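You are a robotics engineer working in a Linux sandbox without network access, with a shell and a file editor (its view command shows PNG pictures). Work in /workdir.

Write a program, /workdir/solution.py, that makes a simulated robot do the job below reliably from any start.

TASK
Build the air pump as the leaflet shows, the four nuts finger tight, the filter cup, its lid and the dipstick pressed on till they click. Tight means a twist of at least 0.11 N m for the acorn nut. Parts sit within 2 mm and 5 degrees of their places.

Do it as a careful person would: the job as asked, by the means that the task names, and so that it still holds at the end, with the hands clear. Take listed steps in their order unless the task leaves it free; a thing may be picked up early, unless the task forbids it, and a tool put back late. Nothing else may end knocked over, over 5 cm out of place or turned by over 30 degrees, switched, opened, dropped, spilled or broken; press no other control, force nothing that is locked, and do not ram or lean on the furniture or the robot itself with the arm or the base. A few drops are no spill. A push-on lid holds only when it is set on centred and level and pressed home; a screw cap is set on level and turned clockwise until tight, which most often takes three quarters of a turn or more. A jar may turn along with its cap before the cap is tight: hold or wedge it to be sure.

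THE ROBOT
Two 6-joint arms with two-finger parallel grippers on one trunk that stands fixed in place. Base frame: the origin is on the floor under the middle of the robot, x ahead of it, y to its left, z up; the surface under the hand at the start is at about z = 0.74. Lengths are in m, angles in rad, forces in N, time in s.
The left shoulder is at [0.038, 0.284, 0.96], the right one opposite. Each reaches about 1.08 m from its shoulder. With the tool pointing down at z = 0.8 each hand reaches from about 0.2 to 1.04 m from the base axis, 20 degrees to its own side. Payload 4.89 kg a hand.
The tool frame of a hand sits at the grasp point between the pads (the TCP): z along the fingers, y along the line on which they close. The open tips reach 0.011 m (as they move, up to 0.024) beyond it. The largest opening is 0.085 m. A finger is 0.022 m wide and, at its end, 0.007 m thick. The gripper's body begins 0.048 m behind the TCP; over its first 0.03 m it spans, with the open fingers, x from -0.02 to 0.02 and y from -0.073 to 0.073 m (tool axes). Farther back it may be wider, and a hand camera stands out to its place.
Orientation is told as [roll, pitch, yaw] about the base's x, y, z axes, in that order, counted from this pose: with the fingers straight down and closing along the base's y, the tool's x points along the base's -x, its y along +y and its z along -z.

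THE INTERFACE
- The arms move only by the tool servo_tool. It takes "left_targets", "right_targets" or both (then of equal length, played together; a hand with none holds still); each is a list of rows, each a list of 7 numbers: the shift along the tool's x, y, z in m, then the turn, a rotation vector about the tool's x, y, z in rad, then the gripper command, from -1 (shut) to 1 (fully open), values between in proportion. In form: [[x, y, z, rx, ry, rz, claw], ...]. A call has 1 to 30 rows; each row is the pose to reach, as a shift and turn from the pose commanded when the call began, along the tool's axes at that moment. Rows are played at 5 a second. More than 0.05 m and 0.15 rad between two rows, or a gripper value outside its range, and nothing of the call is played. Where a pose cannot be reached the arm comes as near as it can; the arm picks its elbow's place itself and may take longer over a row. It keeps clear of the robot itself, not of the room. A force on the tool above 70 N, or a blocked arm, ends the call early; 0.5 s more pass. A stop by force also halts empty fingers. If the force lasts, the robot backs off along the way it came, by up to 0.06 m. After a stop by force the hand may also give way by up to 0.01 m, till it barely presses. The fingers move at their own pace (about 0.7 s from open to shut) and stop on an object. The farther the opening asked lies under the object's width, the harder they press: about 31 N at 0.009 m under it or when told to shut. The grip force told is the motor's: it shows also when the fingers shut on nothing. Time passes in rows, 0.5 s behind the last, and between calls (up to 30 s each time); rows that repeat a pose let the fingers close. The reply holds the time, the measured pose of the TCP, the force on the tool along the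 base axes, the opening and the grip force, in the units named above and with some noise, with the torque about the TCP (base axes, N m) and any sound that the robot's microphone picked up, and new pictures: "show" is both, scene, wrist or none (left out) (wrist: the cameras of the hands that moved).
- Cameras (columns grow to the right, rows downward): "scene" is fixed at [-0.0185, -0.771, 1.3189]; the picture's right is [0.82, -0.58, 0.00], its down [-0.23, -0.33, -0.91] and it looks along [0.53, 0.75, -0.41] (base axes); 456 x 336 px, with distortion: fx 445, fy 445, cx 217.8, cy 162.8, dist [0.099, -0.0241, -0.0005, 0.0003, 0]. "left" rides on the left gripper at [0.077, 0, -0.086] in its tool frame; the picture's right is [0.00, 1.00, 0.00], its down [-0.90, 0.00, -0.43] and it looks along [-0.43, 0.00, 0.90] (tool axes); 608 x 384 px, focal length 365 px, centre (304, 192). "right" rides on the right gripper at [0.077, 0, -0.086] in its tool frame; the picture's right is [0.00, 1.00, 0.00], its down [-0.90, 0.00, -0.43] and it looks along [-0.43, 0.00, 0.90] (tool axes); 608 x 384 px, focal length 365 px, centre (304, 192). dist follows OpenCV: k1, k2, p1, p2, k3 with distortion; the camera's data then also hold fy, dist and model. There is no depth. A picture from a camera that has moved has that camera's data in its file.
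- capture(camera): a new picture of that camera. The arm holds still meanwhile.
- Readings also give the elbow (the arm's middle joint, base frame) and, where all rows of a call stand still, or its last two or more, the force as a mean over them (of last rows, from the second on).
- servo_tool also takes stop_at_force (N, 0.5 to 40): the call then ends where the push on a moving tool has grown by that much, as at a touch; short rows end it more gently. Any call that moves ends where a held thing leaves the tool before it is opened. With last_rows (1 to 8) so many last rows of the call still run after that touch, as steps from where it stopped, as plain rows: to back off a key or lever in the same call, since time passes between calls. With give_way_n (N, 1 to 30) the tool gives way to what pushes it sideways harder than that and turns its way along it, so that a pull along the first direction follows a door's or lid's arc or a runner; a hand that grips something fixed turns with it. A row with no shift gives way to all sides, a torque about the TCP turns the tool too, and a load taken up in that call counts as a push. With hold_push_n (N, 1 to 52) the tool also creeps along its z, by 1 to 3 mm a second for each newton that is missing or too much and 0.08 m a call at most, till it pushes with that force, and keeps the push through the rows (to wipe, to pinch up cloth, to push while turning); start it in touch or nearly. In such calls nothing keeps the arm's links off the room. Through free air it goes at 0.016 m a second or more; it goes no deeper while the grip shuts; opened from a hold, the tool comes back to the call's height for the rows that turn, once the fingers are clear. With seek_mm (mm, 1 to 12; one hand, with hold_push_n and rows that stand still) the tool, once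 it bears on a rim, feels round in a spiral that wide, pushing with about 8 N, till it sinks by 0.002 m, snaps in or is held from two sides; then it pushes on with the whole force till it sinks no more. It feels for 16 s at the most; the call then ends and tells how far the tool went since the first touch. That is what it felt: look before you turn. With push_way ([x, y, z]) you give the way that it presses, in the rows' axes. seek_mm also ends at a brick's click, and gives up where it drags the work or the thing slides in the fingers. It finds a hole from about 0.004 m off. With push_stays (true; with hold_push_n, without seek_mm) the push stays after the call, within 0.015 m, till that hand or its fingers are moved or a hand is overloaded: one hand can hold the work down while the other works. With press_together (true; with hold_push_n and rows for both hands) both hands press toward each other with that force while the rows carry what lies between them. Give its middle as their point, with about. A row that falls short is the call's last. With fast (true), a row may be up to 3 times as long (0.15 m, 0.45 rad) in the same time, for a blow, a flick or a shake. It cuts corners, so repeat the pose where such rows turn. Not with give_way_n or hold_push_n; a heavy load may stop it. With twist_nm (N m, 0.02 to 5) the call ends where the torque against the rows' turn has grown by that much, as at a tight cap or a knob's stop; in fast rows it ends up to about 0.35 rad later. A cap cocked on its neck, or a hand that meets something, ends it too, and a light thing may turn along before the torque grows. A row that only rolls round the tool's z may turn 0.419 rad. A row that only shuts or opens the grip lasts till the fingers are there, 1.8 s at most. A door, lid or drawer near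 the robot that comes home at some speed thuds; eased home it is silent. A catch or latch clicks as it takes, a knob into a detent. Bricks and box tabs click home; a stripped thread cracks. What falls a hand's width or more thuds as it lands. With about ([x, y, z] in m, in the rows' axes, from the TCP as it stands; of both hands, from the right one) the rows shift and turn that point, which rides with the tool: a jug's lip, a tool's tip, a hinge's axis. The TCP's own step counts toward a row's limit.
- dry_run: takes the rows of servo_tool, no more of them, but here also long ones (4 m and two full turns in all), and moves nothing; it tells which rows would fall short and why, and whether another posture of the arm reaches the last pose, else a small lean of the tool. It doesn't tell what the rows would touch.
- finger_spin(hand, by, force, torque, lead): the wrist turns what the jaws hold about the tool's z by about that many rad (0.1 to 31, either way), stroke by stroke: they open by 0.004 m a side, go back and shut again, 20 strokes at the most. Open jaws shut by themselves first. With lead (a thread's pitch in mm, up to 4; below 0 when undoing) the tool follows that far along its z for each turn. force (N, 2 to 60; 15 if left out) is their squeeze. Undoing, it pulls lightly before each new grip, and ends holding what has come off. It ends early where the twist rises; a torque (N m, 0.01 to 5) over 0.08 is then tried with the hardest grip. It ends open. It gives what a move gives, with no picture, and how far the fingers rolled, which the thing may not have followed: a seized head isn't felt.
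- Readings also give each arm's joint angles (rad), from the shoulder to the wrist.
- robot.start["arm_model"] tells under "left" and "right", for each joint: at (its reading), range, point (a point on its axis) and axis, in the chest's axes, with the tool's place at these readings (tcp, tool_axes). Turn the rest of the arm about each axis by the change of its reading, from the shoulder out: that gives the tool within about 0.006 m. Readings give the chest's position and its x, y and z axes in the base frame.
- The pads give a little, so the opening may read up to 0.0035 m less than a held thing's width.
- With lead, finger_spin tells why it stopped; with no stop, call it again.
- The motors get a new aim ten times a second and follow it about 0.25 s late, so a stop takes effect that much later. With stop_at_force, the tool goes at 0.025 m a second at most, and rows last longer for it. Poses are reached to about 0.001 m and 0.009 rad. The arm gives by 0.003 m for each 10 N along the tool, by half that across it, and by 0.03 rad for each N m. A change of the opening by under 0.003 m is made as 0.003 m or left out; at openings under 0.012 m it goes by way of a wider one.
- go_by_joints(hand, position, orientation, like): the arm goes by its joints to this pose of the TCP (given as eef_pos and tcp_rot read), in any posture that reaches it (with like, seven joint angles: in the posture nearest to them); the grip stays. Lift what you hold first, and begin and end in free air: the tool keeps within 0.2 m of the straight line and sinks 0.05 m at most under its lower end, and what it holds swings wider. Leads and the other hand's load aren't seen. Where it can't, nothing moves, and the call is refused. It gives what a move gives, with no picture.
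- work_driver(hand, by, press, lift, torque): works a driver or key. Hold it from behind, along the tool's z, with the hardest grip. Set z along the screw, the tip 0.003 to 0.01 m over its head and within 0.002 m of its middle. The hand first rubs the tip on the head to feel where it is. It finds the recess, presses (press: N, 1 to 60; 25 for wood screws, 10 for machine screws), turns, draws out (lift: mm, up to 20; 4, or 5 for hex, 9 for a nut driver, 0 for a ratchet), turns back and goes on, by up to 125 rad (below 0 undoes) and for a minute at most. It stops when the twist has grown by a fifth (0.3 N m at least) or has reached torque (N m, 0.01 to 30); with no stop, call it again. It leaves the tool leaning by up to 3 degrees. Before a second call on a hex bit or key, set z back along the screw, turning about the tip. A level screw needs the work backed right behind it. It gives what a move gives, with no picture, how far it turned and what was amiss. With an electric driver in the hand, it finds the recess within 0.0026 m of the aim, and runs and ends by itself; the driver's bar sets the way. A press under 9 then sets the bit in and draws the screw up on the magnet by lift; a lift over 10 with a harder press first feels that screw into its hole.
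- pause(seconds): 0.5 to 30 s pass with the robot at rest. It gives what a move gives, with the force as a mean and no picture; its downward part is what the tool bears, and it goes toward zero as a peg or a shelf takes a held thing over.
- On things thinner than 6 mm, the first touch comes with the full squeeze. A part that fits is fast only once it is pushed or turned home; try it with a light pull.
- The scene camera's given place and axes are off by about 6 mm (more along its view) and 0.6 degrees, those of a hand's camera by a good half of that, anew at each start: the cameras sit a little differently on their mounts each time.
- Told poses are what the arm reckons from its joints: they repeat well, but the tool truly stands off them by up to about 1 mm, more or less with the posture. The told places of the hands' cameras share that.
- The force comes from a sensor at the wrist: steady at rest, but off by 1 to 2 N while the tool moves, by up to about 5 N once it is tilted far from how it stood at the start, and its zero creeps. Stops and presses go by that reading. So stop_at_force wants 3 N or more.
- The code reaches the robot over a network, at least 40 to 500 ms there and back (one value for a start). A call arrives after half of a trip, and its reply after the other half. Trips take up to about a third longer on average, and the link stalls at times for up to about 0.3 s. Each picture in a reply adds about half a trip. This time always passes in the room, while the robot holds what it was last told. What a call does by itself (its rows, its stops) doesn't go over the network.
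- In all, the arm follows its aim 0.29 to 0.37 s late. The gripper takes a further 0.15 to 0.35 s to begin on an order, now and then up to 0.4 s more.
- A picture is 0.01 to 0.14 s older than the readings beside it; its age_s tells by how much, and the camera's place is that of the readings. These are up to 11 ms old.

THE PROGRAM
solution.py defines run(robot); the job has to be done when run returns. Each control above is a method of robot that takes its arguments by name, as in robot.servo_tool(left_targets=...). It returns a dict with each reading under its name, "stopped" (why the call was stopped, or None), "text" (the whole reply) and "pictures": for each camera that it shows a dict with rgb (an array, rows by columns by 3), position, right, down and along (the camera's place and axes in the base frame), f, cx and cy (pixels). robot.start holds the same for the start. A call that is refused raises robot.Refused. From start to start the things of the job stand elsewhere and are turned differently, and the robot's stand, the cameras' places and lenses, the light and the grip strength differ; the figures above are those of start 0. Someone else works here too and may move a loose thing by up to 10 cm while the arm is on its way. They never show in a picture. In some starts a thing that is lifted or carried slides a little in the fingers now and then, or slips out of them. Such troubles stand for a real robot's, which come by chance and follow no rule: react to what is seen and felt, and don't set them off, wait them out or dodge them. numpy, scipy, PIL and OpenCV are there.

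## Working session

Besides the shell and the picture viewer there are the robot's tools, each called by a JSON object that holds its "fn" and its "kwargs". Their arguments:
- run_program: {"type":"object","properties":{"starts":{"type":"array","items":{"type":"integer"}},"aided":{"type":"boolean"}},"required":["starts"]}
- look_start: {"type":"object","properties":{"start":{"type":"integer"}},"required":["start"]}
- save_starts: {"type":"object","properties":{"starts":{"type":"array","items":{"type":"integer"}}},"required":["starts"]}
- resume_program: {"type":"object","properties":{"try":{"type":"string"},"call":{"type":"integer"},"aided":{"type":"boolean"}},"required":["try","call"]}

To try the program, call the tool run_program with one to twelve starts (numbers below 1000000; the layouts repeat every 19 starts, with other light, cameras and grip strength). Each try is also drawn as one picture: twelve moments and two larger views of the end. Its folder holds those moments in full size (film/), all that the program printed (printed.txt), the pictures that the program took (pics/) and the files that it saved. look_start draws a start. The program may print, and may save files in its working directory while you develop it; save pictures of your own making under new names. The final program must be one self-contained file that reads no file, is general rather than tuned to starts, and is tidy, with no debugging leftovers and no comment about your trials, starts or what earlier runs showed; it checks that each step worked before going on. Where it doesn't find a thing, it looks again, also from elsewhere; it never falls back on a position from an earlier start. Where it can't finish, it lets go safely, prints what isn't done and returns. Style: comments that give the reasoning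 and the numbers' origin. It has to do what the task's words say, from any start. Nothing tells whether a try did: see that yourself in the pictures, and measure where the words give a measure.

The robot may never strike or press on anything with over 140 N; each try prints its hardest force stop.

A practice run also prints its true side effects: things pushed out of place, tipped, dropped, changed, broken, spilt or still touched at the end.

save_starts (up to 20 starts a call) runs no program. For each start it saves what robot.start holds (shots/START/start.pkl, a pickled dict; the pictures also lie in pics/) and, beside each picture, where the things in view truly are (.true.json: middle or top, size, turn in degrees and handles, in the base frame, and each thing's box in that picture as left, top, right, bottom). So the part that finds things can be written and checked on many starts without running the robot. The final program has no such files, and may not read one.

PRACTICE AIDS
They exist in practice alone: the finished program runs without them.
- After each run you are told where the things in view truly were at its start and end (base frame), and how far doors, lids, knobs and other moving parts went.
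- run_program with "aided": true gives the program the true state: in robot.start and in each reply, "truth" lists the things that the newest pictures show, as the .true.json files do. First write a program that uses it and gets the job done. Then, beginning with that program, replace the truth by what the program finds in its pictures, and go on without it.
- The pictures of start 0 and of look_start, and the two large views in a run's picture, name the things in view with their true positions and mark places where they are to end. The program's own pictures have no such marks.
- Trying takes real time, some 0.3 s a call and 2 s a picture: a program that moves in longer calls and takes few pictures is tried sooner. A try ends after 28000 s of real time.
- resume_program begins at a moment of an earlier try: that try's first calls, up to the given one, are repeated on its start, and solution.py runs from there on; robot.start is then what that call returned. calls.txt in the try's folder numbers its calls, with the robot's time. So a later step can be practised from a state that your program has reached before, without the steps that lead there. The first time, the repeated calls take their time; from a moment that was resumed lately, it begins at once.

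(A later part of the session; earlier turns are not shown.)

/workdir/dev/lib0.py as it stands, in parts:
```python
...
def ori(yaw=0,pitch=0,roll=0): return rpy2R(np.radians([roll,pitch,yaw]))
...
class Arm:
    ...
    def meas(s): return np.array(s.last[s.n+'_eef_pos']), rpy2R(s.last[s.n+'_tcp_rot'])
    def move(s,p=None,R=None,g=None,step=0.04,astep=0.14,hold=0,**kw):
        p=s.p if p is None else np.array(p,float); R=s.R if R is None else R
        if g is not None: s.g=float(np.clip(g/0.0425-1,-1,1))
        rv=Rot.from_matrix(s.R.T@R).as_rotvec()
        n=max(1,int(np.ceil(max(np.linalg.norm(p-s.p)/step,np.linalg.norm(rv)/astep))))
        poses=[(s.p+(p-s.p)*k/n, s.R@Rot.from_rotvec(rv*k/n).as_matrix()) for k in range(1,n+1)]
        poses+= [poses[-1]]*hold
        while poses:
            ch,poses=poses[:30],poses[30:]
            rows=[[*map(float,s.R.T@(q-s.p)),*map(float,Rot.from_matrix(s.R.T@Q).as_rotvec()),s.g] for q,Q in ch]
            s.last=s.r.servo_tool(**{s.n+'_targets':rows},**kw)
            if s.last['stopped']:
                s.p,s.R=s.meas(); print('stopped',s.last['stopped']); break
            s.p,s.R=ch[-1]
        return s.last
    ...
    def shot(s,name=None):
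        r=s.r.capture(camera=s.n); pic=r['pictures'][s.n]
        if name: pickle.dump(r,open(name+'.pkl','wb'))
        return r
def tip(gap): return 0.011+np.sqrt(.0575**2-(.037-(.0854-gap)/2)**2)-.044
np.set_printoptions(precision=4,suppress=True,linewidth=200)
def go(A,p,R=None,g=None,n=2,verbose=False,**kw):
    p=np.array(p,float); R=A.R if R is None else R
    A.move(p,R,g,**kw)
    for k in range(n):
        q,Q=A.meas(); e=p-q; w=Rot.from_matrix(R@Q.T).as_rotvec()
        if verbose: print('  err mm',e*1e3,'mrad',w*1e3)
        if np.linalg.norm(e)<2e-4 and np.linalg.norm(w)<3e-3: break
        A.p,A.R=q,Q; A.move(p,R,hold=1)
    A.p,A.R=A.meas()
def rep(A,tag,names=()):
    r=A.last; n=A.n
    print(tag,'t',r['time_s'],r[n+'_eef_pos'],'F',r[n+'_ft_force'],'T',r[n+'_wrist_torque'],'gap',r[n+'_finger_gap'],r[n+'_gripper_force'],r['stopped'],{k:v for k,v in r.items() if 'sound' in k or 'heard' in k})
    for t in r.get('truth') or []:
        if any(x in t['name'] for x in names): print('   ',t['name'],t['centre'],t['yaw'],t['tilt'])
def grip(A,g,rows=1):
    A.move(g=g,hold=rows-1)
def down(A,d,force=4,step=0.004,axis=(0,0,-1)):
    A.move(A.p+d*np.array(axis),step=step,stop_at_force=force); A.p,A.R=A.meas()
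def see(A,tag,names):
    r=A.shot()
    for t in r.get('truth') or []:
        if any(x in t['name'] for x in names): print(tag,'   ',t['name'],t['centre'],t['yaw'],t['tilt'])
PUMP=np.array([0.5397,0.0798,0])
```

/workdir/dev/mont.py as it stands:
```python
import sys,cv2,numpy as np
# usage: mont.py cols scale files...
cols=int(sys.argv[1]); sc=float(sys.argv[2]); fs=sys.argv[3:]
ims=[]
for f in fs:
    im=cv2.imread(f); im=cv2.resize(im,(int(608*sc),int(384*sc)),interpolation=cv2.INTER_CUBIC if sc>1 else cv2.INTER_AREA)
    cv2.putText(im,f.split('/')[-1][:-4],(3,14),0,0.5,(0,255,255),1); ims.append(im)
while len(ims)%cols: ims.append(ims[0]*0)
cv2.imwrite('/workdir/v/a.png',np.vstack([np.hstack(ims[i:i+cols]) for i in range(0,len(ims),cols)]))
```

View /workdir/v/a.png

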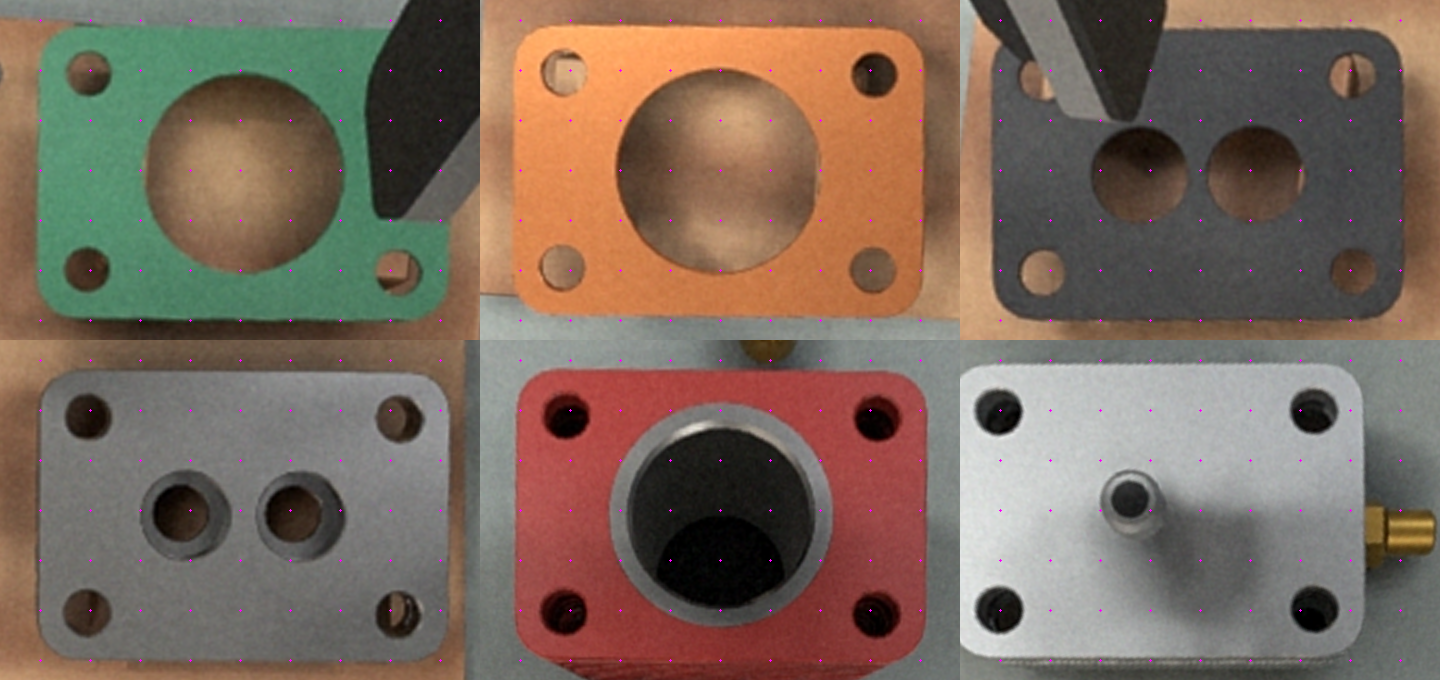

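```bash
cd /workdir
cat > /tmp/p.py <<'EOF'
import re
s=open('/workdir/dev/lib0.py').read()
s=s.replace("s.p,s.R=s.meas(); print('stopped',s.last['stopped']); break","s.p,s.R=s.meas(); break")
s=s.replace("def go(A,p,R=None,g=None,n=2,","def go(A,p,R=None,g=None,n=0,").replace("        A.p,A.R=q,Q; A.move(p,R,hold=1)\n    A.p,A.R=A.meas()\n","        A.p,A.R=q,Q; A.move(p,R,hold=1)\n")
s=s.replace("r['stopped'],{k:v for k,v in r.items() if 'sound' in k or 'heard' in k})","(r['stopped'] or '')[:70],{k:v for k,v in r.items() if not k.startswith(('left','right','chest')) and k not in('text','stopped','time_s','truth','pictures')})")
s=s.replace("step=step,stop_at_force=force); A.p,A.R=A.meas()","step=step,stop_at_force=force)")
open('/workdir/dev/lib0.py','w').write(s)
EOF
python3 /tmp/p.py
cat dev/lib0.py - > solution.py <<'EOF'
def run(robot):
    L=Arm(robot,'left'); Rr=Arm(robot,'right')
    def small(A,name,c,zt,gap,yaw,to,yaw2,z2,d=0.015,g=None):
        t=tip(gap); R=ori(yaw)
        go(A,[*A.p[:2],1.03]); go(A,[*c,1.03],R,gap+0.008); go(A,[*c,zt+t+0.02]); go(A,[*c,zt+t],step=0.01)
        grip(A,g or gap-0.008); rep(A,'grip'); e=np.array(c)-A.meas()[0][:2]
        go(A,[*c,1.03]); R=ori(yaw2)
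        go(A,[*(PUMP[:2]+to),1.03],R); go(A,[*(PUMP[:2]+to),z2+t+0.004]); see(A,'over',[name]); rep(A,'over')
        down(A,d,step=0.002); rep(A,'down'); see(A,'down',[name])
        grip(A,gap+0.005); go(A,[*A.p[:2],1.0]); see(A,'after',[name])
    small(L,'outlet',(0.432,0.087),0.746,0.017,0,(0,-0.0117),-90,0.896+0.006)
    go(L,[0.5,0.35,1.05])
    small(Rr,'intake',(0.638,-0.217),0.746,0.017,-90,(0,0.0117),90,0.896+0.006)
    go(Rr,[0.5,-0.25,1.05])
    small(L,'head gasket',(0.568,0.389),0.758,0.058,-83,(0,0),-90,0.936-0.003,d=0.05)
    c=np.array((0.373,0.382))-0.0085*np.array([np.cos(np.radians(-108)),np.sin(np.radians(-108))])
    small(L,'cylinder head',c,0.752,0.058,-108,(0,0),-90,0.936+0.012,d=0.05)
    go(L,[0.5,0.35,1.05])
    for k,to in enumerate([(0.0197,0.031),(0.0197,-0.031),(-0.0197,0.031),(-0.0197,-0.031)]):
        small(Rr,'zzz',(0.585,-0.065-0.05*k),0.757,0.017,90,to,90,0.936-0.002,d=0.02)
    see(Rr,'end',['washer'])
EOF
```

```text
(no output)
```

{"fn": "resume_program", "kwargs": {"try": "006_start0", "call": 97, "aided": true}}

```text
start 0: the program ran to its end; ended at 298 s after 116 calls; force stops 0; side effects: none; picture: runs/008_start0/film.png
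truly, at the start (base frame, m): base gasket middle [0.583, 0.282, 0.762], turned -86.0 degrees; copper gasket middle [0.479, 0.388, 0.762], turned -87.0 degrees; head gasket middle [0.568, 0.389, 0.762], turned -83.0 degrees; valve plate middle [0.501, 0.28, 0.765], turned -90.0 degrees; finned cylinder middle [0.364, 0.103, 0.77], turned -92.0 degrees; intake valve middle [0.638, -0.217, 0.748], turned 170.0 degrees; outlet valve middle [0.432, 0.087, 0.748], turned 65.0 degrees; cylinder head middle [0.373, 0.382, 0.756], turned -108.0 degrees; stud washer middle [0.585, -0.065, 0.76], turned -90.0 degrees; stud washer middle [0.585, -0.115, 0.76], turned -90.0 degrees; stud washer middle [0.585, -0.165, 0.76], turned -90.0 degrees; stud washer middle [0.585, -0.215, 0.76], turned -90.0 degrees; filter element middle [0.553, -0.35, 0.751], turned 110.0 degrees; acorn nut middle [0.46, 0.045, 0.747], turned -16.0 degrees; acorn nut middle [0.538, 0.183, 0.747], turned 19.0 degrees; acorn nut middle [0.623, -0.317, 0.747], turned -53.0 degrees
truly, at the end (base frame, m): base gasket middle [0.54, 0.08, 0.826], turned -90.0 degrees; copper gasket middle [0.541, 0.08, 0.887], turned -90.0 degrees; head gasket middle [0.54, 0.08, 0.897], turned -90.0 degrees; valve plate middle [0.54, 0.079, 0.892], turned -90.0 degrees; finned cylinder middle [0.54, 0.08, 0.856], turned -90.0 degrees; outlet valve middle [0.401, 0.167, 0.748], turned 66.0 degrees; cylinder head middle [0.54, 0.071, 0.914], turned -90.0 degrees; stud washer middle [0.559, 0.049, 0.925], turned -90.0 degrees; stud washer middle [0.52, 0.111, 0.933], turned -90.0 degrees; stud washer middle [0.52, 0.049, 0.933], turned -92.0 degrees; filter element middle [0.553, -0.35, 0.751], turned 110.0 degrees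; acorn nut middle [0.46, 0.045, 0.747], turned -16.0 degrees; acorn nut middle [0.538, 0.183, 0.747], turned 19.0 degrees; acorn nut middle [0.623, -0.317, 0.747], turned -53.0 degrees; acorn nut middle [0.467, -0.058, 0.747], turned 95.0 degrees; filter cup middle [0.468, -0.19, 0.749], turned 121.0 degrees
ged by as much as was asked; the commanded pose now lies on the row's line, as far along as the tool got"}
down     cylinder head [0.54, 0.071, 0.914] -90.0 0
after     cylinder head [0.54, 0.071, 0.914] -90.0 0
grip t 231.1 [0.585, -0.0652, 0.7808] F [-0.9, 0.1, 0.7] T [-0.03, -0.14, 0.01] gap 0.0168 23.7  {}
over t 236.2 [0.5589, 0.111, 0.9615] F [-0.6, 0.6, 0.2] T [-0.09, -0.1, 0.01] gap 0.0168 23.9  {}
down t 239.1 [0.5595, 0.1111, 0.9481] F [-0.7, 0.2, 1.5] T [-0.03, -0.11, 0.01] gap 0.0168 24.1 stopped in row 11 (right hand): the force on the tool changed by as mu {'stopped in row 11 (right hand)': "the force on the tool changed by as much as was asked; the commanded pose now lies on the row's line, as far along as the tool got"}
grip t 249.7 [0.5854, -0.1153, 0.7803] F [-0.7, 0.5, 0.3] T [-0.07, -0.11, 0.02] gap 0.0168 23.4  {}
over t 254.9 [0.5596, 0.0486, 0.9623] F [-0.6, 0.5, 0.5] T [-0.07, -0.09, 0.0] gap 0.0168 23.4  {}
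down t 257.8 [0.5596, 0.0486, 0.948] F [-0.4, 0.6, 1.1] T [-0.06, -0.09, 0.01] gap 0.0168 24.2 stopped in row 11 (right hand): the force on the tool changed by as mu {'stopped in row 11 (right hand)': "the force on the tool changed by as much as was asked; the commanded pose now lies on the row's line, as far along as the tool got"}
grip t 268.3 [0.585, -0.1652, 0.7814] F [-0.5, 0.6, 0.5] T [-0.08, -0.09, 0.02] gap 0.0168 23.4  {}
over t 274.2 [0.5197, 0.1108, 0.9627] F [-0.2, 0.1, 0.5] T [-0.01, -0.02, 0.01] gap 0.0168 24.1  {}
down t 276.3 [0.5207, 0.1109, 0.9562] F [0.3, -0.2, -0.4] T [-0.04, -0.14, 0.0] gap 0.0168 23.5 stopped in row 7 (right hand): the force on the tool changed by as muc {'stopped in row 7 (right hand)': "the force on the tool changed by as much as was asked; the commanded pose now lies on the row's line, as far along as the tool got"}
grip t 287.9 [0.5849, -0.2151, 0.7821] F [-0.8, 0.3, 0.9] T [-0.05, -0.13, 0.01] gap 0.0168 24.7  {}
over t 293.5 [0.5193, 0.049, 0.9629] F [-0.4, 0.2, 0.8] T [-0.03, -0.07, 0.01] gap 0.0168 24.3  {}
down t 295.4 [0.5203, 0.0491, 0.9567] F [1.0, 0.6, -0.2] T [-0.06, -0.04, 0.0] gap 0.0168 25.1 stopped in row 6 (right hand): the force on the tool changed by as muc {'stopped in row 6 (right hand)': "the force on the tool changed by as much as was asked; the commanded pose now lies on the row's line, as far along as the tool got"}
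end     stud washer [0.559, 0.049, 0.925] -90.0 0
end     stud washer [0.52, 0.111, 0.933] -90.0 26
end     stud washer [0.52, 0.049, 0.933] -92.0 30
```

```bash
cd /workdir; sed -i "s/not k.startswith(('left','right','chest'))/not k.startswith(('left','right','chest','stopped'))/; s/(r\['stopped'\] or '')\[:70\]/(r['stopped'] or '')[29:75]/" dev/lib0.py; head -24 runs/008_start0/printed.txt | cut -c1-130;  F=($(ls runs/008_start0/pics/*.png | grep -v 000_)); echo ${#F[@]}; python3 dev/mont.py 4 0.75 ${F[@]:0:1} ${F[@]:3:3} ${F[@]:6:2} ${F[@]:9:2} ${F[@]:12:2} ${F[@]:18:1} ${F[@]:23:1}
```

```text
grip t 135.1 [0.4317, 0.0874, 0.7705] F [0.0, 0.1, 0.2] T [-0.02, 0.0, 0.02] gap 0.0092 0.0  {}
over     outlet valve [0.401, 0.167, 0.748] 66.0 0
over t 141.8 [0.5392, 0.068, 0.9302] F [-0.1, 0.1, 0.1] T [-0.02, -0.01, 0.02] gap 0.0092 0.1  {}
down t 144.3 [0.5399, 0.0683, 0.9203] F [-0.6, -0.1, 1.7] T [0.05, -0.04, 0.03] gap 0.0092 0.0 stopped in row 8 (left hand): the f
down     outlet valve [0.401, 0.167, 0.748] 66.0 0
after     outlet valve [0.401, 0.167, 0.748] 66.0 0
grip t 159.6 [0.6386, -0.2177, 0.7706] F [-0.7, 0.7, 0.9] T [-0.11, -0.1, 0.0] gap 0.0168 18.2  {}
over     intake valve [0.539, 0.091, 0.908] -10.0 0
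over t 168.5 [0.5399, 0.0912, 0.9306] F [-0.6, 0.6, 0.7] T [-0.1, -0.08, 0.02] gap 0.0168 18.5  {}
down t 170.4 [0.5401, 0.0913, 0.9256] F [-0.8, 0.2, -0.1] T [-0.03, -0.11, 0.01] gap 0.0168 18.2 stopped in row 5 (right hand): th
down     intake valve [0.54, 0.091, 0.903] -10.0 0
after     intake valve [0.54, 0.091, 0.899] -12.0 0
grip t 183.4 [0.5682, 0.3889, 0.7789] F [0.0, 0.1, 0.4] T [0.0, 0.0, 0.01] gap 0.058 24.0  {}
over     head gasket [0.54, 0.08, 0.94] -90.0 1
over t 189.1 [0.5395, 0.0796, 0.9575] F [-0.2, 0.0, 0.2] T [-0.01, -0.03, 0.02] gap 0.058 23.2  {}
down t 195.0 [0.5397, 0.0792, 0.9145] F [-0.2, 0.3, 0.6] T [-0.05, -0.01, 0.02] gap 0.058 24.4 stopped in row 25 (left hand): the 
down     head gasket [0.54, 0.08, 0.898] -90.0 1
after     head gasket [0.54, 0.08, 0.897] -90.0 0
grip t 206.4 [0.3758, 0.3904, 0.7714] F [-0.2, 0.1, -0.9] T [-0.01, -0.04, 0.01] gap 0.058 24.6  {}
over     cylinder head [0.54, 0.072, 0.957] -90.0 0
over t 212.5 [0.54, 0.0801, 0.9718] F [0.1, -0.3, -2.8] T [0.03, 0.02, 0.03] gap 0.058 24.9  {}
down t 218.3 [0.5403, 0.0798, 0.9284] F [-0.4, 0.0, 0.0] T [0.03, 0.04, 0.0] gap 0.058 24.5 stopped in row 26 (left hand): the for
down     cylinder head [0.54, 0.071, 0.914] -90.0 0
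after     cylinder head [0.54, 0.071, 0.914] -90.0 0
26
```

View /workdir/v/a.png

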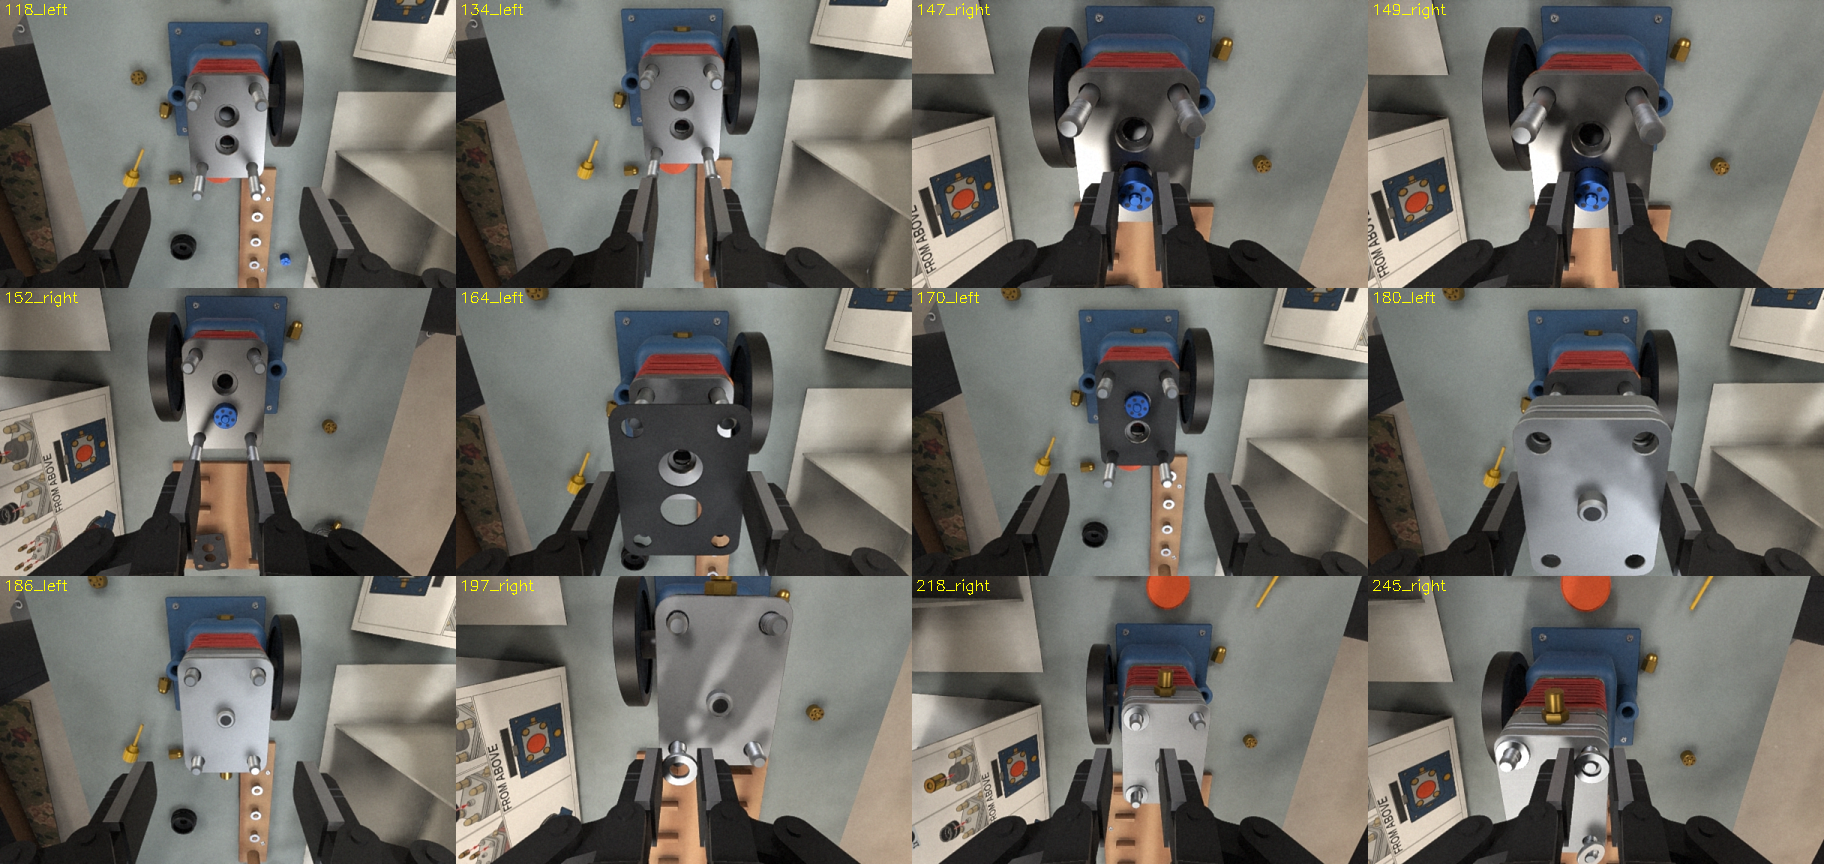

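```bash
cd /workdir
cat dev/lib0.py - > solution.py <<'EOF'
def run(robot):
    L=Arm(robot,'left'); A=Arm(robot,'right')
    # press hanging washers down
    for to in [(-0.0197,-0.031)]:
        go(A,[*(PUMP[:2]+to),0.98],ori(90),0.009,hold=4); down(A,0.035,3,step=0.003); rep(A,'push',[]); go(A,[*A.p[:2],1.0])
    see(A,'w',['washer'])
    go(A,[0.5,-0.2,1.0])
    al=np.radians(36); a=np.array([np.cos(np.radians(-143)),np.sin(np.radians(-143)),0]); c=np.array([0.623,-0.317,0.747])
    R=ori(37,-36); T=c+a*(-0.0125+0.011*np.cos(al))+np.array([0,0,-0.006+0.011*np.sin(al)]); p=T-R[:,2]*tip(0.016)
    go(A,p-R[:,2]*0.08,R,0.028); go(A,p-R[:,2]*0.02); down(A,0.02,axis=R[:,2]); rep(A,'at'); grip(A,0.004); rep(A,'grip'); see(A,'g',['nut'])
    q,Q=A.meas(); cn=Q.T@(c-q); print('nut in tool',cn,Q.T@a)
    go(A,A.p+(0,0,0.1)); R=ori(-90,54); s=np.array([0.42,-0.3,0.75])
    go(A,s-R@cn+(0,0,0.1),R); go(A,s-R@cn+(0,0,0.008)); see(A,'g',['nut']); rep(A,'over'); print(A.last['right_joint angles'])
    down(A,0.012,3,step=0.002); rep(A,'touch'); grip(A,0.028); go(A,A.p-R[:,2]*0.05); see(A,'stood',['nut'])
    r=A.shot(); t=min([t for t in r['truth'] if 'nut' in t['name']],key=lambda t:np.linalg.norm(np.array(t['centre'])-s))
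    go(A,A.p+(0,0,0.05)); go(A,[*t['centre'][:2],0.81],ori(t['yaw']%60),0.026); see(A,'ab',['zz'])
    go(A,[*t['centre'][:2],0.743+tip(0.014)],step=0.01); grip(A,0.004); rep(A,'grip')
    go(A,[*A.p[:2],1.0]); to=PUMP[:2]+(0.0197,-0.031)
    go(A,[*to,1.0],ori(90)); go(A,[*to,0.943+tip(0.014)]); see(A,'over',['nut']); rep(A,'over')
    down(A,0.016,4,step=0.002); rep(A,'touch'); see(A,'on',['zz'])
    for k in range(3):
        A.last=r=robot.finger_spin(hand='right',by=20,force=20,torque=0.2,lead=1.25); rep(A,'spin'); print([l for l in r['text'].split('\n') if not l.startswith(('left','right','chest','time'))]); see(A,'spun',['nut'])
EOF
sed -i "s/if any(x in t\['name'\] for x in names): print(tag,/if any(x in t['name'] for x in names) and ('nut' not in t['name'] or t['centre'][2]>0.7475 or t['centre'][1]<-0.2): print(tag,/" dev/lib0.py solution.py; tail -3 runs/008_start0/calls.txt
```

```text
211 297.9 s servo_tool
212 298.1 s capture
213 298.2 s capture
```

{"fn": "resume_program", "kwargs": {"try": "008_start0", "call": 211, "aided": true}}

```text
start 0: the program ran to its end; ended at 368 s after 36 calls; force stops 0; side effects: none; picture: runs/009_start0/film.png
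truly, at the start (base frame, m): base gasket middle [0.583, 0.282, 0.762], turned -86.0 degrees; copper gasket middle [0.479, 0.388, 0.762], turned -87.0 degrees; head gasket middle [0.568, 0.389, 0.762], turned -83.0 degrees; valve plate middle [0.501, 0.28, 0.765], turned -90.0 degrees; finned cylinder middle [0.364, 0.103, 0.77], turned -92.0 degrees; intake valve middle [0.638, -0.217, 0.748], turned 170.0 degrees; outlet valve middle [0.432, 0.087, 0.748], turned 65.0 degrees; cylinder head middle [0.373, 0.382, 0.756], turned -108.0 degrees; stud washer middle [0.585, -0.065, 0.76], turned -90.0 degrees; stud washer middle [0.585, -0.115, 0.76], turned -90.0 degrees; stud washer middle [0.585, -0.165, 0.76], turned -90.0 degrees; stud washer middle [0.585, -0.215, 0.76], turned -90.0 degrees; filter element middle [0.553, -0.35, 0.751], turned 110.0 degrees; acorn nut middle [0.46, 0.045, 0.747], turned -16.0 degrees; acorn nut middle [0.538, 0.183, 0.747], turned 19.0 degrees; acorn nut middle [0.623, -0.317, 0.747], turned -53.0 degrees
truly, at the end (base frame, m): base gasket middle [0.54, 0.08, 0.826], turned -90.0 degrees; copper gasket middle [0.541, 0.08, 0.887], turned -90.0 degrees; head gasket middle [0.54, 0.08, 0.897], turned -90.0 degrees; valve plate middle [0.54, 0.079, 0.892], turned -90.0 degrees; finned cylinder middle [0.54, 0.08, 0.856], turned -90.0 degrees; intake valve middle [0.54, 0.091, 0.899], turned -12.0 degrees; outlet valve middle [0.401, 0.167, 0.748], turned 66.0 degrees; cylinder head middle [0.54, 0.071, 0.914], turned -90.0 degrees; stud washer middle [0.559, 0.111, 0.925], turned -90.0 degrees; stud washer middle [0.56, 0.049, 0.925], turned -89.0 degrees; stud washer middle [0.52, 0.111, 0.933], turned -90.0 degrees;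 stud washer middle [0.521, 0.049, 0.925], turned -97.0 degrees; filter element middle [0.553, -0.35, 0.751], turned 110.0 degrees; acorn nut middle [0.46, 0.045, 0.747], turned -16.0 degrees; acorn nut middle [0.538, 0.183, 0.747], turned 19.0 degrees; acorn nut middle [0.649, 0.023, 0.747], turned -22.0 degrees
push t 302.4 [0.5208, 0.0488, 0.9571] F [0.4, 0.3, 0.4] T [-0.06, 0.01, 0.01] gap 0.0084 0.7 ): the force on the tool changed by as much as {}
w     stud washer [0.559, 0.111, 0.925] -90.0 0
w     stud washer [0.559, 0.049, 0.925] -90.0 0
w     stud washer [0.52, 0.111, 0.933] -90.0 26
w     stud washer [0.521, 0.049, 0.925] -97.0 0
at t 311.2 [0.6138, -0.3237, 0.7681] F [-0.7, 1.4, 0.3] T [-0.16, -0.09, -0.13] gap 0.0281 0.0  {}
grip t 312.6 [0.6138, -0.3238, 0.7682] F [-1.2, 1.2, 0.5] T [-0.14, -0.13, -0.13] gap 0.0161 30.6  {}
g     acorn nut [0.623, -0.316, 0.747] -54.0 90
nut in tool [ 0.0033 -0.      0.0239] [ 0.8057  0.0003 -0.5924]
g     acorn nut [0.42, -0.299, 0.758] -180.0 1
over t 319.9 [0.42, -0.3208, 0.7699] F [0.2, 1.2, -0.1] T [-0.12, -0.01, 0.04] gap 0.0161 30.8  {}
[-0.632, 0.394, 0.0, 2.475, 2.19, 0.855, 0.679]
touch t 321.8 [0.4202, -0.3207, 0.7634] F [-0.1, 1.7, 0.5] T [-0.1, -0.04, 0.0] gap 0.0161 31.3 : the force on the tool changed by as much as  {}
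stood     acorn nut [0.42, -0.299, 0.75] -180.0 0
grip t 332.6 [0.4195, -0.299, 0.7672] F [-0.4, 0.3, 0.6] T [-0.05, -0.07, 0.03] gap 0.0139 27.8  {}
over     acorn nut [0.557, 0.05, 0.95] -89.0 0
over t 338.7 [0.5577, 0.0492, 0.9682] F [-0.2, 0.3, 0.8] T [-0.05, -0.05, 0.02] gap 0.0139 27.9  {}
touch t 340.6 [0.5575, 0.0497, 0.9631] F [-0.5, 0.8, 0.9] T [-0.14, -0.07, 0.01] gap 0.0139 27.7 : the force on the tool changed by as much as  {}
spin t 362.6 [0.5576, 0.049, 0.9601] F [-1.4, 0.9, 0.7] T [-0.14, -0.21, 0.01] gap 0.0 24.8  {'heard': 'thud', 'fingers rolled': 3.665, 'strokes': 2}
['heard: thud', 'fingers rolled: 3.665', 'strokes: 2', 'stopped: the grip shut on nothing']
spin t 365.0 [0.5576, 0.049, 0.9601] F [-1.4, 0.7, 0.3] T [-0.11, -0.22, 0.0] gap 0.0 24.9 othing {'fingers rolled': 0.0, 'strokes': 0}
['fingers rolled: 0.0', 'strokes: 0', 'stopped: the jaws are shut, and hold nothing']
spin t 367.4 [0.5576, 0.049, 0.9601] F [-1.2, 0.3, 0.2] T [-0.06, -0.18, 0.01] gap 0.0 25.4 othing {'fingers rolled': 0.0, 'strokes': 0}
['fingers rolled: 0.0', 'strokes: 0', 'stopped: the jaws are shut, and hold nothing']
```

```bash
cd /workdir
python3 - <<'EOF'
s=open('/workdir/dev/lib0.py').read()
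s=s.replace("s.p,s.R=s.meas(); break","""q=s.meas()[0]; d=ch[-1][0]-s.p; k=np.clip((q-s.p)@d/(d@d+1e-12),0,1); s.p=s.p+k*d; s.R=s.R@Rot.from_rotvec(k*Rot.from_matrix(s.R.T@ch[-1][1]).as_rotvec()).as_matrix(); break""")
s+='''
def fix(A,p):
    for k in range(3):
        e=np.array(p)-A.meas()[0]
        if np.linalg.norm(e[:2])<0.0007: break
        A.p=A.meas()[0]; A.move(p)
def said(r): print([l for l in r['text'].split('\\n') if not l.startswith(('left','right','chest','time'))])
'''
open('/workdir/dev/lib0.py','w').write(s)
EOF
awk '$2>336 && $2<341' runs/009_start0/calls.txt
cat dev/lib0.py - > solution.py <<'EOF'
def run(robot):
    L=Arm(robot,'left'); A=Arm(robot,'right'); A.g=-0.9
    to=PUMP[:2]+(0.0197,-0.031)
    fix(A,[*to,0.9682]); rep(A,'over'); see(A,'over',['nut'])
    down(A,0.016,4,step=0.002); rep(A,'touch'); see(A,'on',['nut'])
    for k in range(3):
        A.last=r=robot.finger_spin(hand='right',by=20,force=20,torque=0.2,lead=1.25); rep(A,'spin'); said(r); see(A,'spun',['nut'])
EOF
```

```text
237 337.7 s servo_tool
238 338.7 s servo_tool
239 338.8 s capture
240 340.6 s servo_tool
241 340.7 s capture
```

{"fn": "resume_program", "kwargs": {"try": "009_start0", "call": 238, "aided": true}}

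```text
start 0: the program ran to its end; ended at 497 s after 12 calls; force stops 0; side effects: none; picture: runs/010_start0/film.png
truly, at the start (base frame, m): base gasket middle [0.583, 0.282, 0.762], turned -86.0 degrees; copper gasket middle [0.479, 0.388, 0.762], turned -87.0 degrees; head gasket middle [0.568, 0.389, 0.762], turned -83.0 degrees; valve plate middle [0.501, 0.28, 0.765], turned -90.0 degrees; finned cylinder middle [0.364, 0.103, 0.77], turned -92.0 degrees; intake valve middle [0.638, -0.217, 0.748], turned 170.0 degrees; outlet valve middle [0.432, 0.087, 0.748], turned 65.0 degrees; cylinder head middle [0.373, 0.382, 0.756], turned -108.0 degrees; stud washer middle [0.585, -0.065, 0.76], turned -90.0 degrees; stud washer middle [0.585, -0.115, 0.76], turned -90.0 degrees; stud washer middle [0.585, -0.165, 0.76], turned -90.0 degrees; stud washer middle [0.585, -0.215, 0.76], turned -90.0 degrees; filter element middle [0.553, -0.35, 0.751], turned 110.0 degrees; acorn nut middle [0.46, 0.045, 0.747], turned -16.0 degrees; acorn nut middle [0.538, 0.183, 0.747], turned 19.0 degrees; acorn nut middle [0.623, -0.317, 0.747], turned -53.0 degrees
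truly, at the end (base frame, m): base gasket middle [0.54, 0.08, 0.826], turned -90.0 degrees; copper gasket middle [0.541, 0.08, 0.887], turned -90.0 degrees; head gasket middle [0.54, 0.08, 0.897], turned -90.0 degrees; valve plate middle [0.54, 0.079, 0.892], turned -90.0 degrees; finned cylinder middle [0.54, 0.08, 0.856], turned -90.0 degrees; outlet valve middle [0.401, 0.167, 0.748], turned 66.0 degrees; cylinder head middle [0.54, 0.071, 0.914], turned -90.0 degrees; stud washer middle [0.559, 0.111, 0.925], turned -90.0 degrees; stud washer middle [0.559, 0.049, 0.925], turned -90.0 degrees; stud washer middle [0.52, 0.111, 0.933], turned -90.0 degrees; stud washer middle [0.521, 0.049, 0.925], turned -96.0 degrees; filter element middle [0.553, -0.35, 0.751], turned 110.0 degrees; acorn nut middle [0.46, 0.045, 0.747], turned -16.0 degrees; acorn nut middle [0.538, 0.183, 0.747], turned 19.0 degrees; acorn nut middle [0.56, 0.049, 0.936], turned -105.0 degrees; acorn nut middle [0.467, -0.058, 0.747], turned 95.0 degrees
over t 341.6 [0.5594, 0.0479, 0.968] F [-0.3, 0.8, -0.4] T [-0.12, -0.06, 0.0] gap 0.0139 27.9  {}
over     acorn nut [0.559, 0.049, 0.95] -89.0 0
touch t 343.7 [0.56, 0.048, 0.9609] F [-0.1, 0.3, 1.1] T [-0.06, -0.09, 0.01] gap 0.0139 28.4 : the force on the tool changed by as much as  {}
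on     acorn nut [0.56, 0.049, 0.943] -89.0 0
spin t 409.4 [0.5599, 0.0484, 0.9584] F [-0.6, 0.0, 1.0] T [0.0, -0.09, 0.0] gap 0.0223 0.1  {'fingers rolled': 19.373, 'strokes': 7}
['fingers rolled: 19.373', 'strokes: 7']
spun     acorn nut [0.56, 0.049, 0.939] -120.0 0
spin t 471.4 [0.5606, 0.0489, 0.9561] F [-0.4, 0.4, 0.2] T [-0.06, -0.06, 0.01] gap 0.0223 0.1  {'fingers rolled': 15.708, 'strokes': 6}
['fingers rolled: 15.708', 'strokes: 6']
spun     acorn nut [0.56, 0.049, 0.936] 60.0 0
spin t 496.8 [0.56, 0.0486, 0.9552] F [-0.4, 0.5, 0.4] T [-0.07, -0.08, 0.01] gap 0.0223 0.0 o the torque asked for {'fingers rolled': 2.217, 'strokes': 3}
['fingers rolled: 2.217', 'strokes: 3', 'stopped: the twist at the wrist rose to the torque asked for']
spun     acorn nut [0.56, 0.049, 0.936] -105.0 0
```

```bash
cd /workdir
tail -2 runs/010_start0/calls.txt
cat dev/lib0.py - > solution.py <<'EOF'
def run(robot):
    L=Arm(robot,'left'); A=Arm(robot,'right')
    go(A,[*A.p[:2],1.03]); go(A,[0.5,0,1.03],ori(90))
    def small(name,c,zt,gap,yaw,g,press):
        t=tip(gap); R=ori(yaw)
        go(A,[*A.p[:2],1.03]); go(A,[*c,1.03],R,gap+0.012); go(A,[*c,zt+t+0.03]); fix(A,A.p.copy()); see(A,'pre',[name]); go(A,[*c,zt+t],step=0.01)
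        grip(A,g); rep(A,'grip')
        go(A,[*c,1.03]); R=ori(90)
        z=0.955+zt-0.74+t
        go(A,[*PUMP[:2],1.03],R); go(A,[*PUMP[:2],z]); fix(A,A.p.copy()); see(A,'over',[name]); rep(A,'over')
        down(A,0.035,4,step=0.003); rep(A,'down'); see(A,'down',[name])
        for f in press:
            down(A,0.02,f,step=0.002); rep(A,'press%d'%f,[name])
        go(A,A.p+(0,0,0.003))
        grip(A,gap+0.008); go(A,[*A.p[:2],1.02]); see(A,'after',[name])
    small('cup',(0.468,-0.19),0.743,0.043,0,0.0,(10,10,10))
    small('element',(0.553,-0.35),0.754,0.03,0,0.022,())
    small('lid',(0.528,-0.029),0.752,0.045,-90,0.0,(10,10,10))
EOF
```

```text
249 496.8 s finger_spin
250 496.9 s capture
```

{"fn": "resume_program", "kwargs": {"try": "010_start0", "call": 249, "aided": true}}

```text
start 0: the program ran to its end; ended at 597 s after 62 calls; force stops 2, the hardest at 85 N; side effects: none; picture: runs/011_start0/film.png
truly, at the start (base frame, m): base gasket middle [0.583, 0.282, 0.762], turned -86.0 degrees; copper gasket middle [0.479, 0.388, 0.762], turned -87.0 degrees; head gasket middle [0.568, 0.389, 0.762], turned -83.0 degrees; valve plate middle [0.501, 0.28, 0.765], turned -90.0 degrees; finned cylinder middle [0.364, 0.103, 0.77], turned -92.0 degrees; intake valve middle [0.638, -0.217, 0.748], turned 170.0 degrees; outlet valve middle [0.432, 0.087, 0.748], turned 65.0 degrees; cylinder head middle [0.373, 0.382, 0.756], turned -108.0 degrees; stud washer middle [0.585, -0.065, 0.76], turned -90.0 degrees; stud washer middle [0.585, -0.115, 0.76], turned -90.0 degrees; stud washer middle [0.585, -0.165, 0.76], turned -90.0 degrees; stud washer middle [0.585, -0.215, 0.76], turned -90.0 degrees; filter element middle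 [0.553, -0.35, 0.751], turned 110.0 degrees; acorn nut middle [0.46, 0.045, 0.747], turned -16.0 degrees; acorn nut middle [0.538, 0.183, 0.747], turned 19.0 degrees; acorn nut middle [0.623, -0.317, 0.747], turned -53.0 degrees
truly, at the end (base frame, m): base gasket middle [0.54, 0.08, 0.826], turned -90.0 degrees; copper gasket middle [0.541, 0.08, 0.887], turned -90.0 degrees; head gasket middle [0.54, 0.08, 0.897], turned -90.0 degrees; valve plate middle [0.54, 0.079, 0.892], turned -90.0 degrees; finned cylinder middle [0.54, 0.08, 0.856], turned -90.0 degrees; outlet valve middle [0.401, 0.167, 0.748], turned 66.0 degrees; cylinder head middle [0.54, 0.071, 0.914], turned -90.0 degrees; filter element middle [0.541, 0.084, 0.952], turned -150.0 degrees; acorn nut middle [0.46, 0.045, 0.747], turned -16.0 degrees; acorn nut middle [0.538, 0.183, 0.747], turned 19.0 degrees; acorn nut middle [0.56, 0.049, 0.936], turned -105.0 degrees; acorn nut middle [0.467, -0.058, 0.747], turned 95.0 degrees; filter cup middle [0.541, 0.084, 0.934], turned -157.0 degrees; filter lid middle [0.528, -0.029, 0.754], turned -174.0 degrees; oil dipstick middle [0.412, -0.037, 0.75], turned 64.0 degrees; pump leaflet middle [0.802, 0.315, 0.873], turned -95.0 degrees
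2] gap 0.0428 30.7  {}
over     filter cup [0.539, 0.08, 0.964] -149.0 0
over t 518.9 [0.5393, 0.0801, 0.9797] F [-0.4, 0.4, 0.5] T [-0.05, -0.08, 0.02] gap 0.0428 30.7  {}
down t 521.8 [0.5391, 0.0798, 0.9556] F [-0.6, 0.0, 1.0] T [-0.03, -0.09, 0.02] gap 0.0428 30.7 ): the force on the tool changed by as much as {}
press10 t 523.5 [0.539, 0.0796, 0.9551] F [-0.5, 0.1, 0.6] T [-0.03, -0.04, 0.01] gap 0.0428 31.0 : the force on the tool changed by as much as  {}
press10 t 525.1 [0.5389, 0.0799, 0.9546] F [-0.5, 0.1, 0.8] T [-0.06, -0.06, 0.0] gap 0.0428 30.2 : the force on the tool changed by as much as  {}
press10 t 526.8 [0.5389, 0.0799, 0.9542] F [-0.4, 0.5, 0.5] T [-0.08, -0.07, 0.0] gap 0.0428 30.5 : the force on the tool changed by as much as  {}
pre     filter element [0.553, -0.35, 0.751] 110.0 0
grip t 540.9 [0.5534, -0.3498, 0.778] F [-0.4, 0.2, 0.5] T [-0.02, -0.06, 0.02] gap 0.03 18.9  {}
over     filter element [0.538, 0.08, 0.966] -160.0 1
over t 547.3 [0.5391, 0.0801, 0.9928] F [-0.3, 0.8, 0.4] T [-0.1, -0.05, 0.02] gap 0.03 18.8  {}
down t 549.0 [0.5398, 0.08, 0.9871] F [-0.8, 0.0, 0.7] T [-0.01, -0.14, 0.01] gap 0.03 18.6 : the force on the tool changed by as much as  {}
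down     filter element [0.539, 0.081, 0.961] -161.0 8
after     filter element [0.535, 0.074, 0.953] -169.0 44
pre     filter lid [0.528, -0.029, 0.754] -174.0 0
grip t 567.5 [0.5311, -0.0201, 0.8401] F [-0.4, 1.6, 2.7] T [0.0, -0.03, 0.01] gap 0.0 23.1  {'stops so far': '2, the hardest at 85 N'}
over     filter lid [0.528, -0.029, 0.754] -174.0 0
over t 578.4 [0.4307, -0.0472, 0.9808] F [-0.1, 0.2, 0.5] T [-0.03, -0.03, 0.0] gap 0.0 22.6  {'stops so far': '2, the hardest at 85 N'}
down t 582.7 [0.4322, -0.0411, 0.9462] F [-0.9, 0.7, 0.3] T [-0.09, -0.13, 0.0] gap 0.0 22.6  {'stops so far': '2, the hardest at 85 N'}
down     filter lid [0.528, -0.029, 0.754] -174.0 0
press10 t 586.0 [0.4333, -0.0381, 0.9264] F [-0.3, 0.8, 0.8] T [-0.12, -0.05, 0.01] gap 0.0 22.5  {'stops so far': '2, the hardest at 85 N'}
    filter lid [0.528, -0.029, 0.754] -174.0 0
press10 t 589.1 [0.434, -0.0372, 0.9158] F [-0.4, 0.2, 0.8] T [-0.04, -0.07, 0.02] gap 0.0 22.5  {'stops so far': '2, the hardest at 85 N'}
    filter lid [0.528, -0.029, 0.754] -174.0 0
press10 t 592.1 [0.4343, -0.0342, 0.8955] F [-0.5, 0.5, 0.7] T [-0.07, -0.09, 0.01] gap 0.0 22.8  {'stops so far': '2, the hardest at 85 N'}
    filter lid [0.528, -0.029, 0.754] -174.0 0
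after     filter lid [0.528, -0.029, 0.754] -174.0 0
```

```bash
cd /workdir; F=($(ls runs/011_start0/pics/*.png | grep -v 000_)); python3 dev/mont.py 3 0.9 ${F[@]:0:1} ${F[@]:1:1} ${F[@]:3:1} ${F[@]:5:1} ${F[@]:8:1} runs/011_start0/film/07*; ls runs/011_start0/film
```

```text
00_338s.png
01_409s.png
02_409s.png
03_471s.png
04_497s.png
05_497s.png
06_524s.png
07_524s.png
08_552s.png
09_583s.png
10_583s.png
11_597s.png
```

View /workdir/v/a.png

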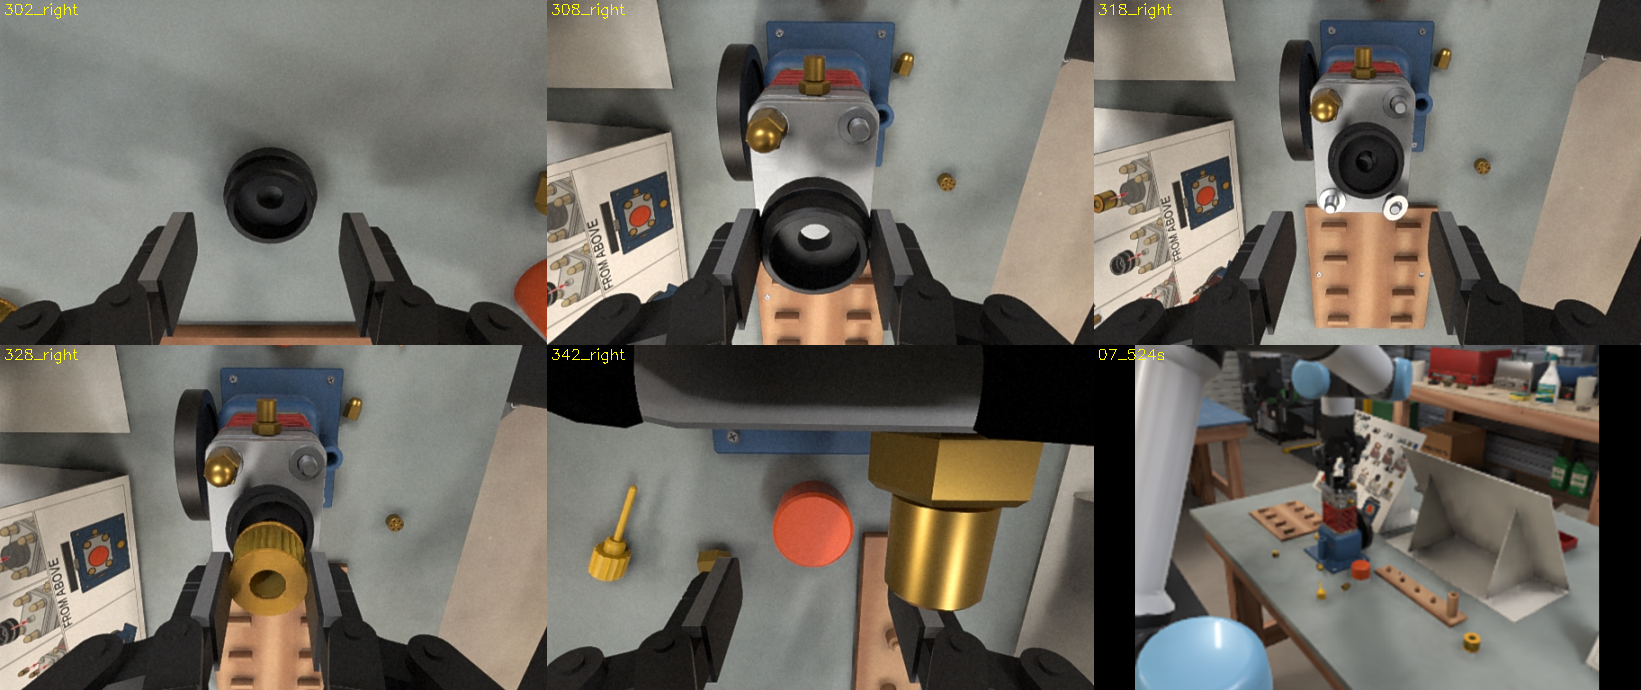

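```bash
cd /workdir
cat dev/lib0.py - > solution.py <<'EOF'
def run(robot):
    L=Arm(robot,'left'); A=Arm(robot,'right')
    go(A,[*A.p[:2],1.03]); go(A,[0.5,0,1.03],ori(90)); S=PUMP[:2]+(0,0.004)
    def small(name,c,zt,gap,yaw,g,press):
        t=tip(gap); R=ori(yaw)
        go(A,[*A.p[:2],1.03]); go(A,[*c,1.03],R,gap+0.012); go(A,[*c,zt+t+0.03]); fix(A,A.p.copy()); go(A,[*c,zt+t],step=0.01)
        grip(A,g); rep(A,'grip')
        go(A,[*c,1.03]); R=ori(90)
        z=0.955+zt-0.74+t
        go(A,[*S,1.03],R); go(A,[*S,z]); fix(A,A.p.copy()); see(A,'over',[name])
        down(A,0.035,4,step=0.003); rep(A,'down'); see(A,'down',[name])
        for f in press:
            A.move(hold=10,hold_push_n=f); A.p=A.meas()[0]; rep(A,'press%d'%f); said(A.last)
        grip(A,gap+0.008); go(A,[*A.p[:2],1.02]); see(A,'after',[name])
    small('cup',(0.468,-0.19),0.743,0.043,0,0.0,(8,16,30))
    small('element',(0.553,-0.35),0.754,0.03,0,0.022,())
    small('lid',(0.528,-0.029),0.752,0.045,90,0.0,(8,16,30))
    go(A,[0.42,-0.1,1.03]); go(A,[0.41,-0.04,0.83],ori(64),0.035); see(A,'dip',['dip'])
    go(A,[0.41,-0.04,0.83],ori(-26),0.035); see(A,'dip',['dip'])
EOF
```

```text
(no output)
```

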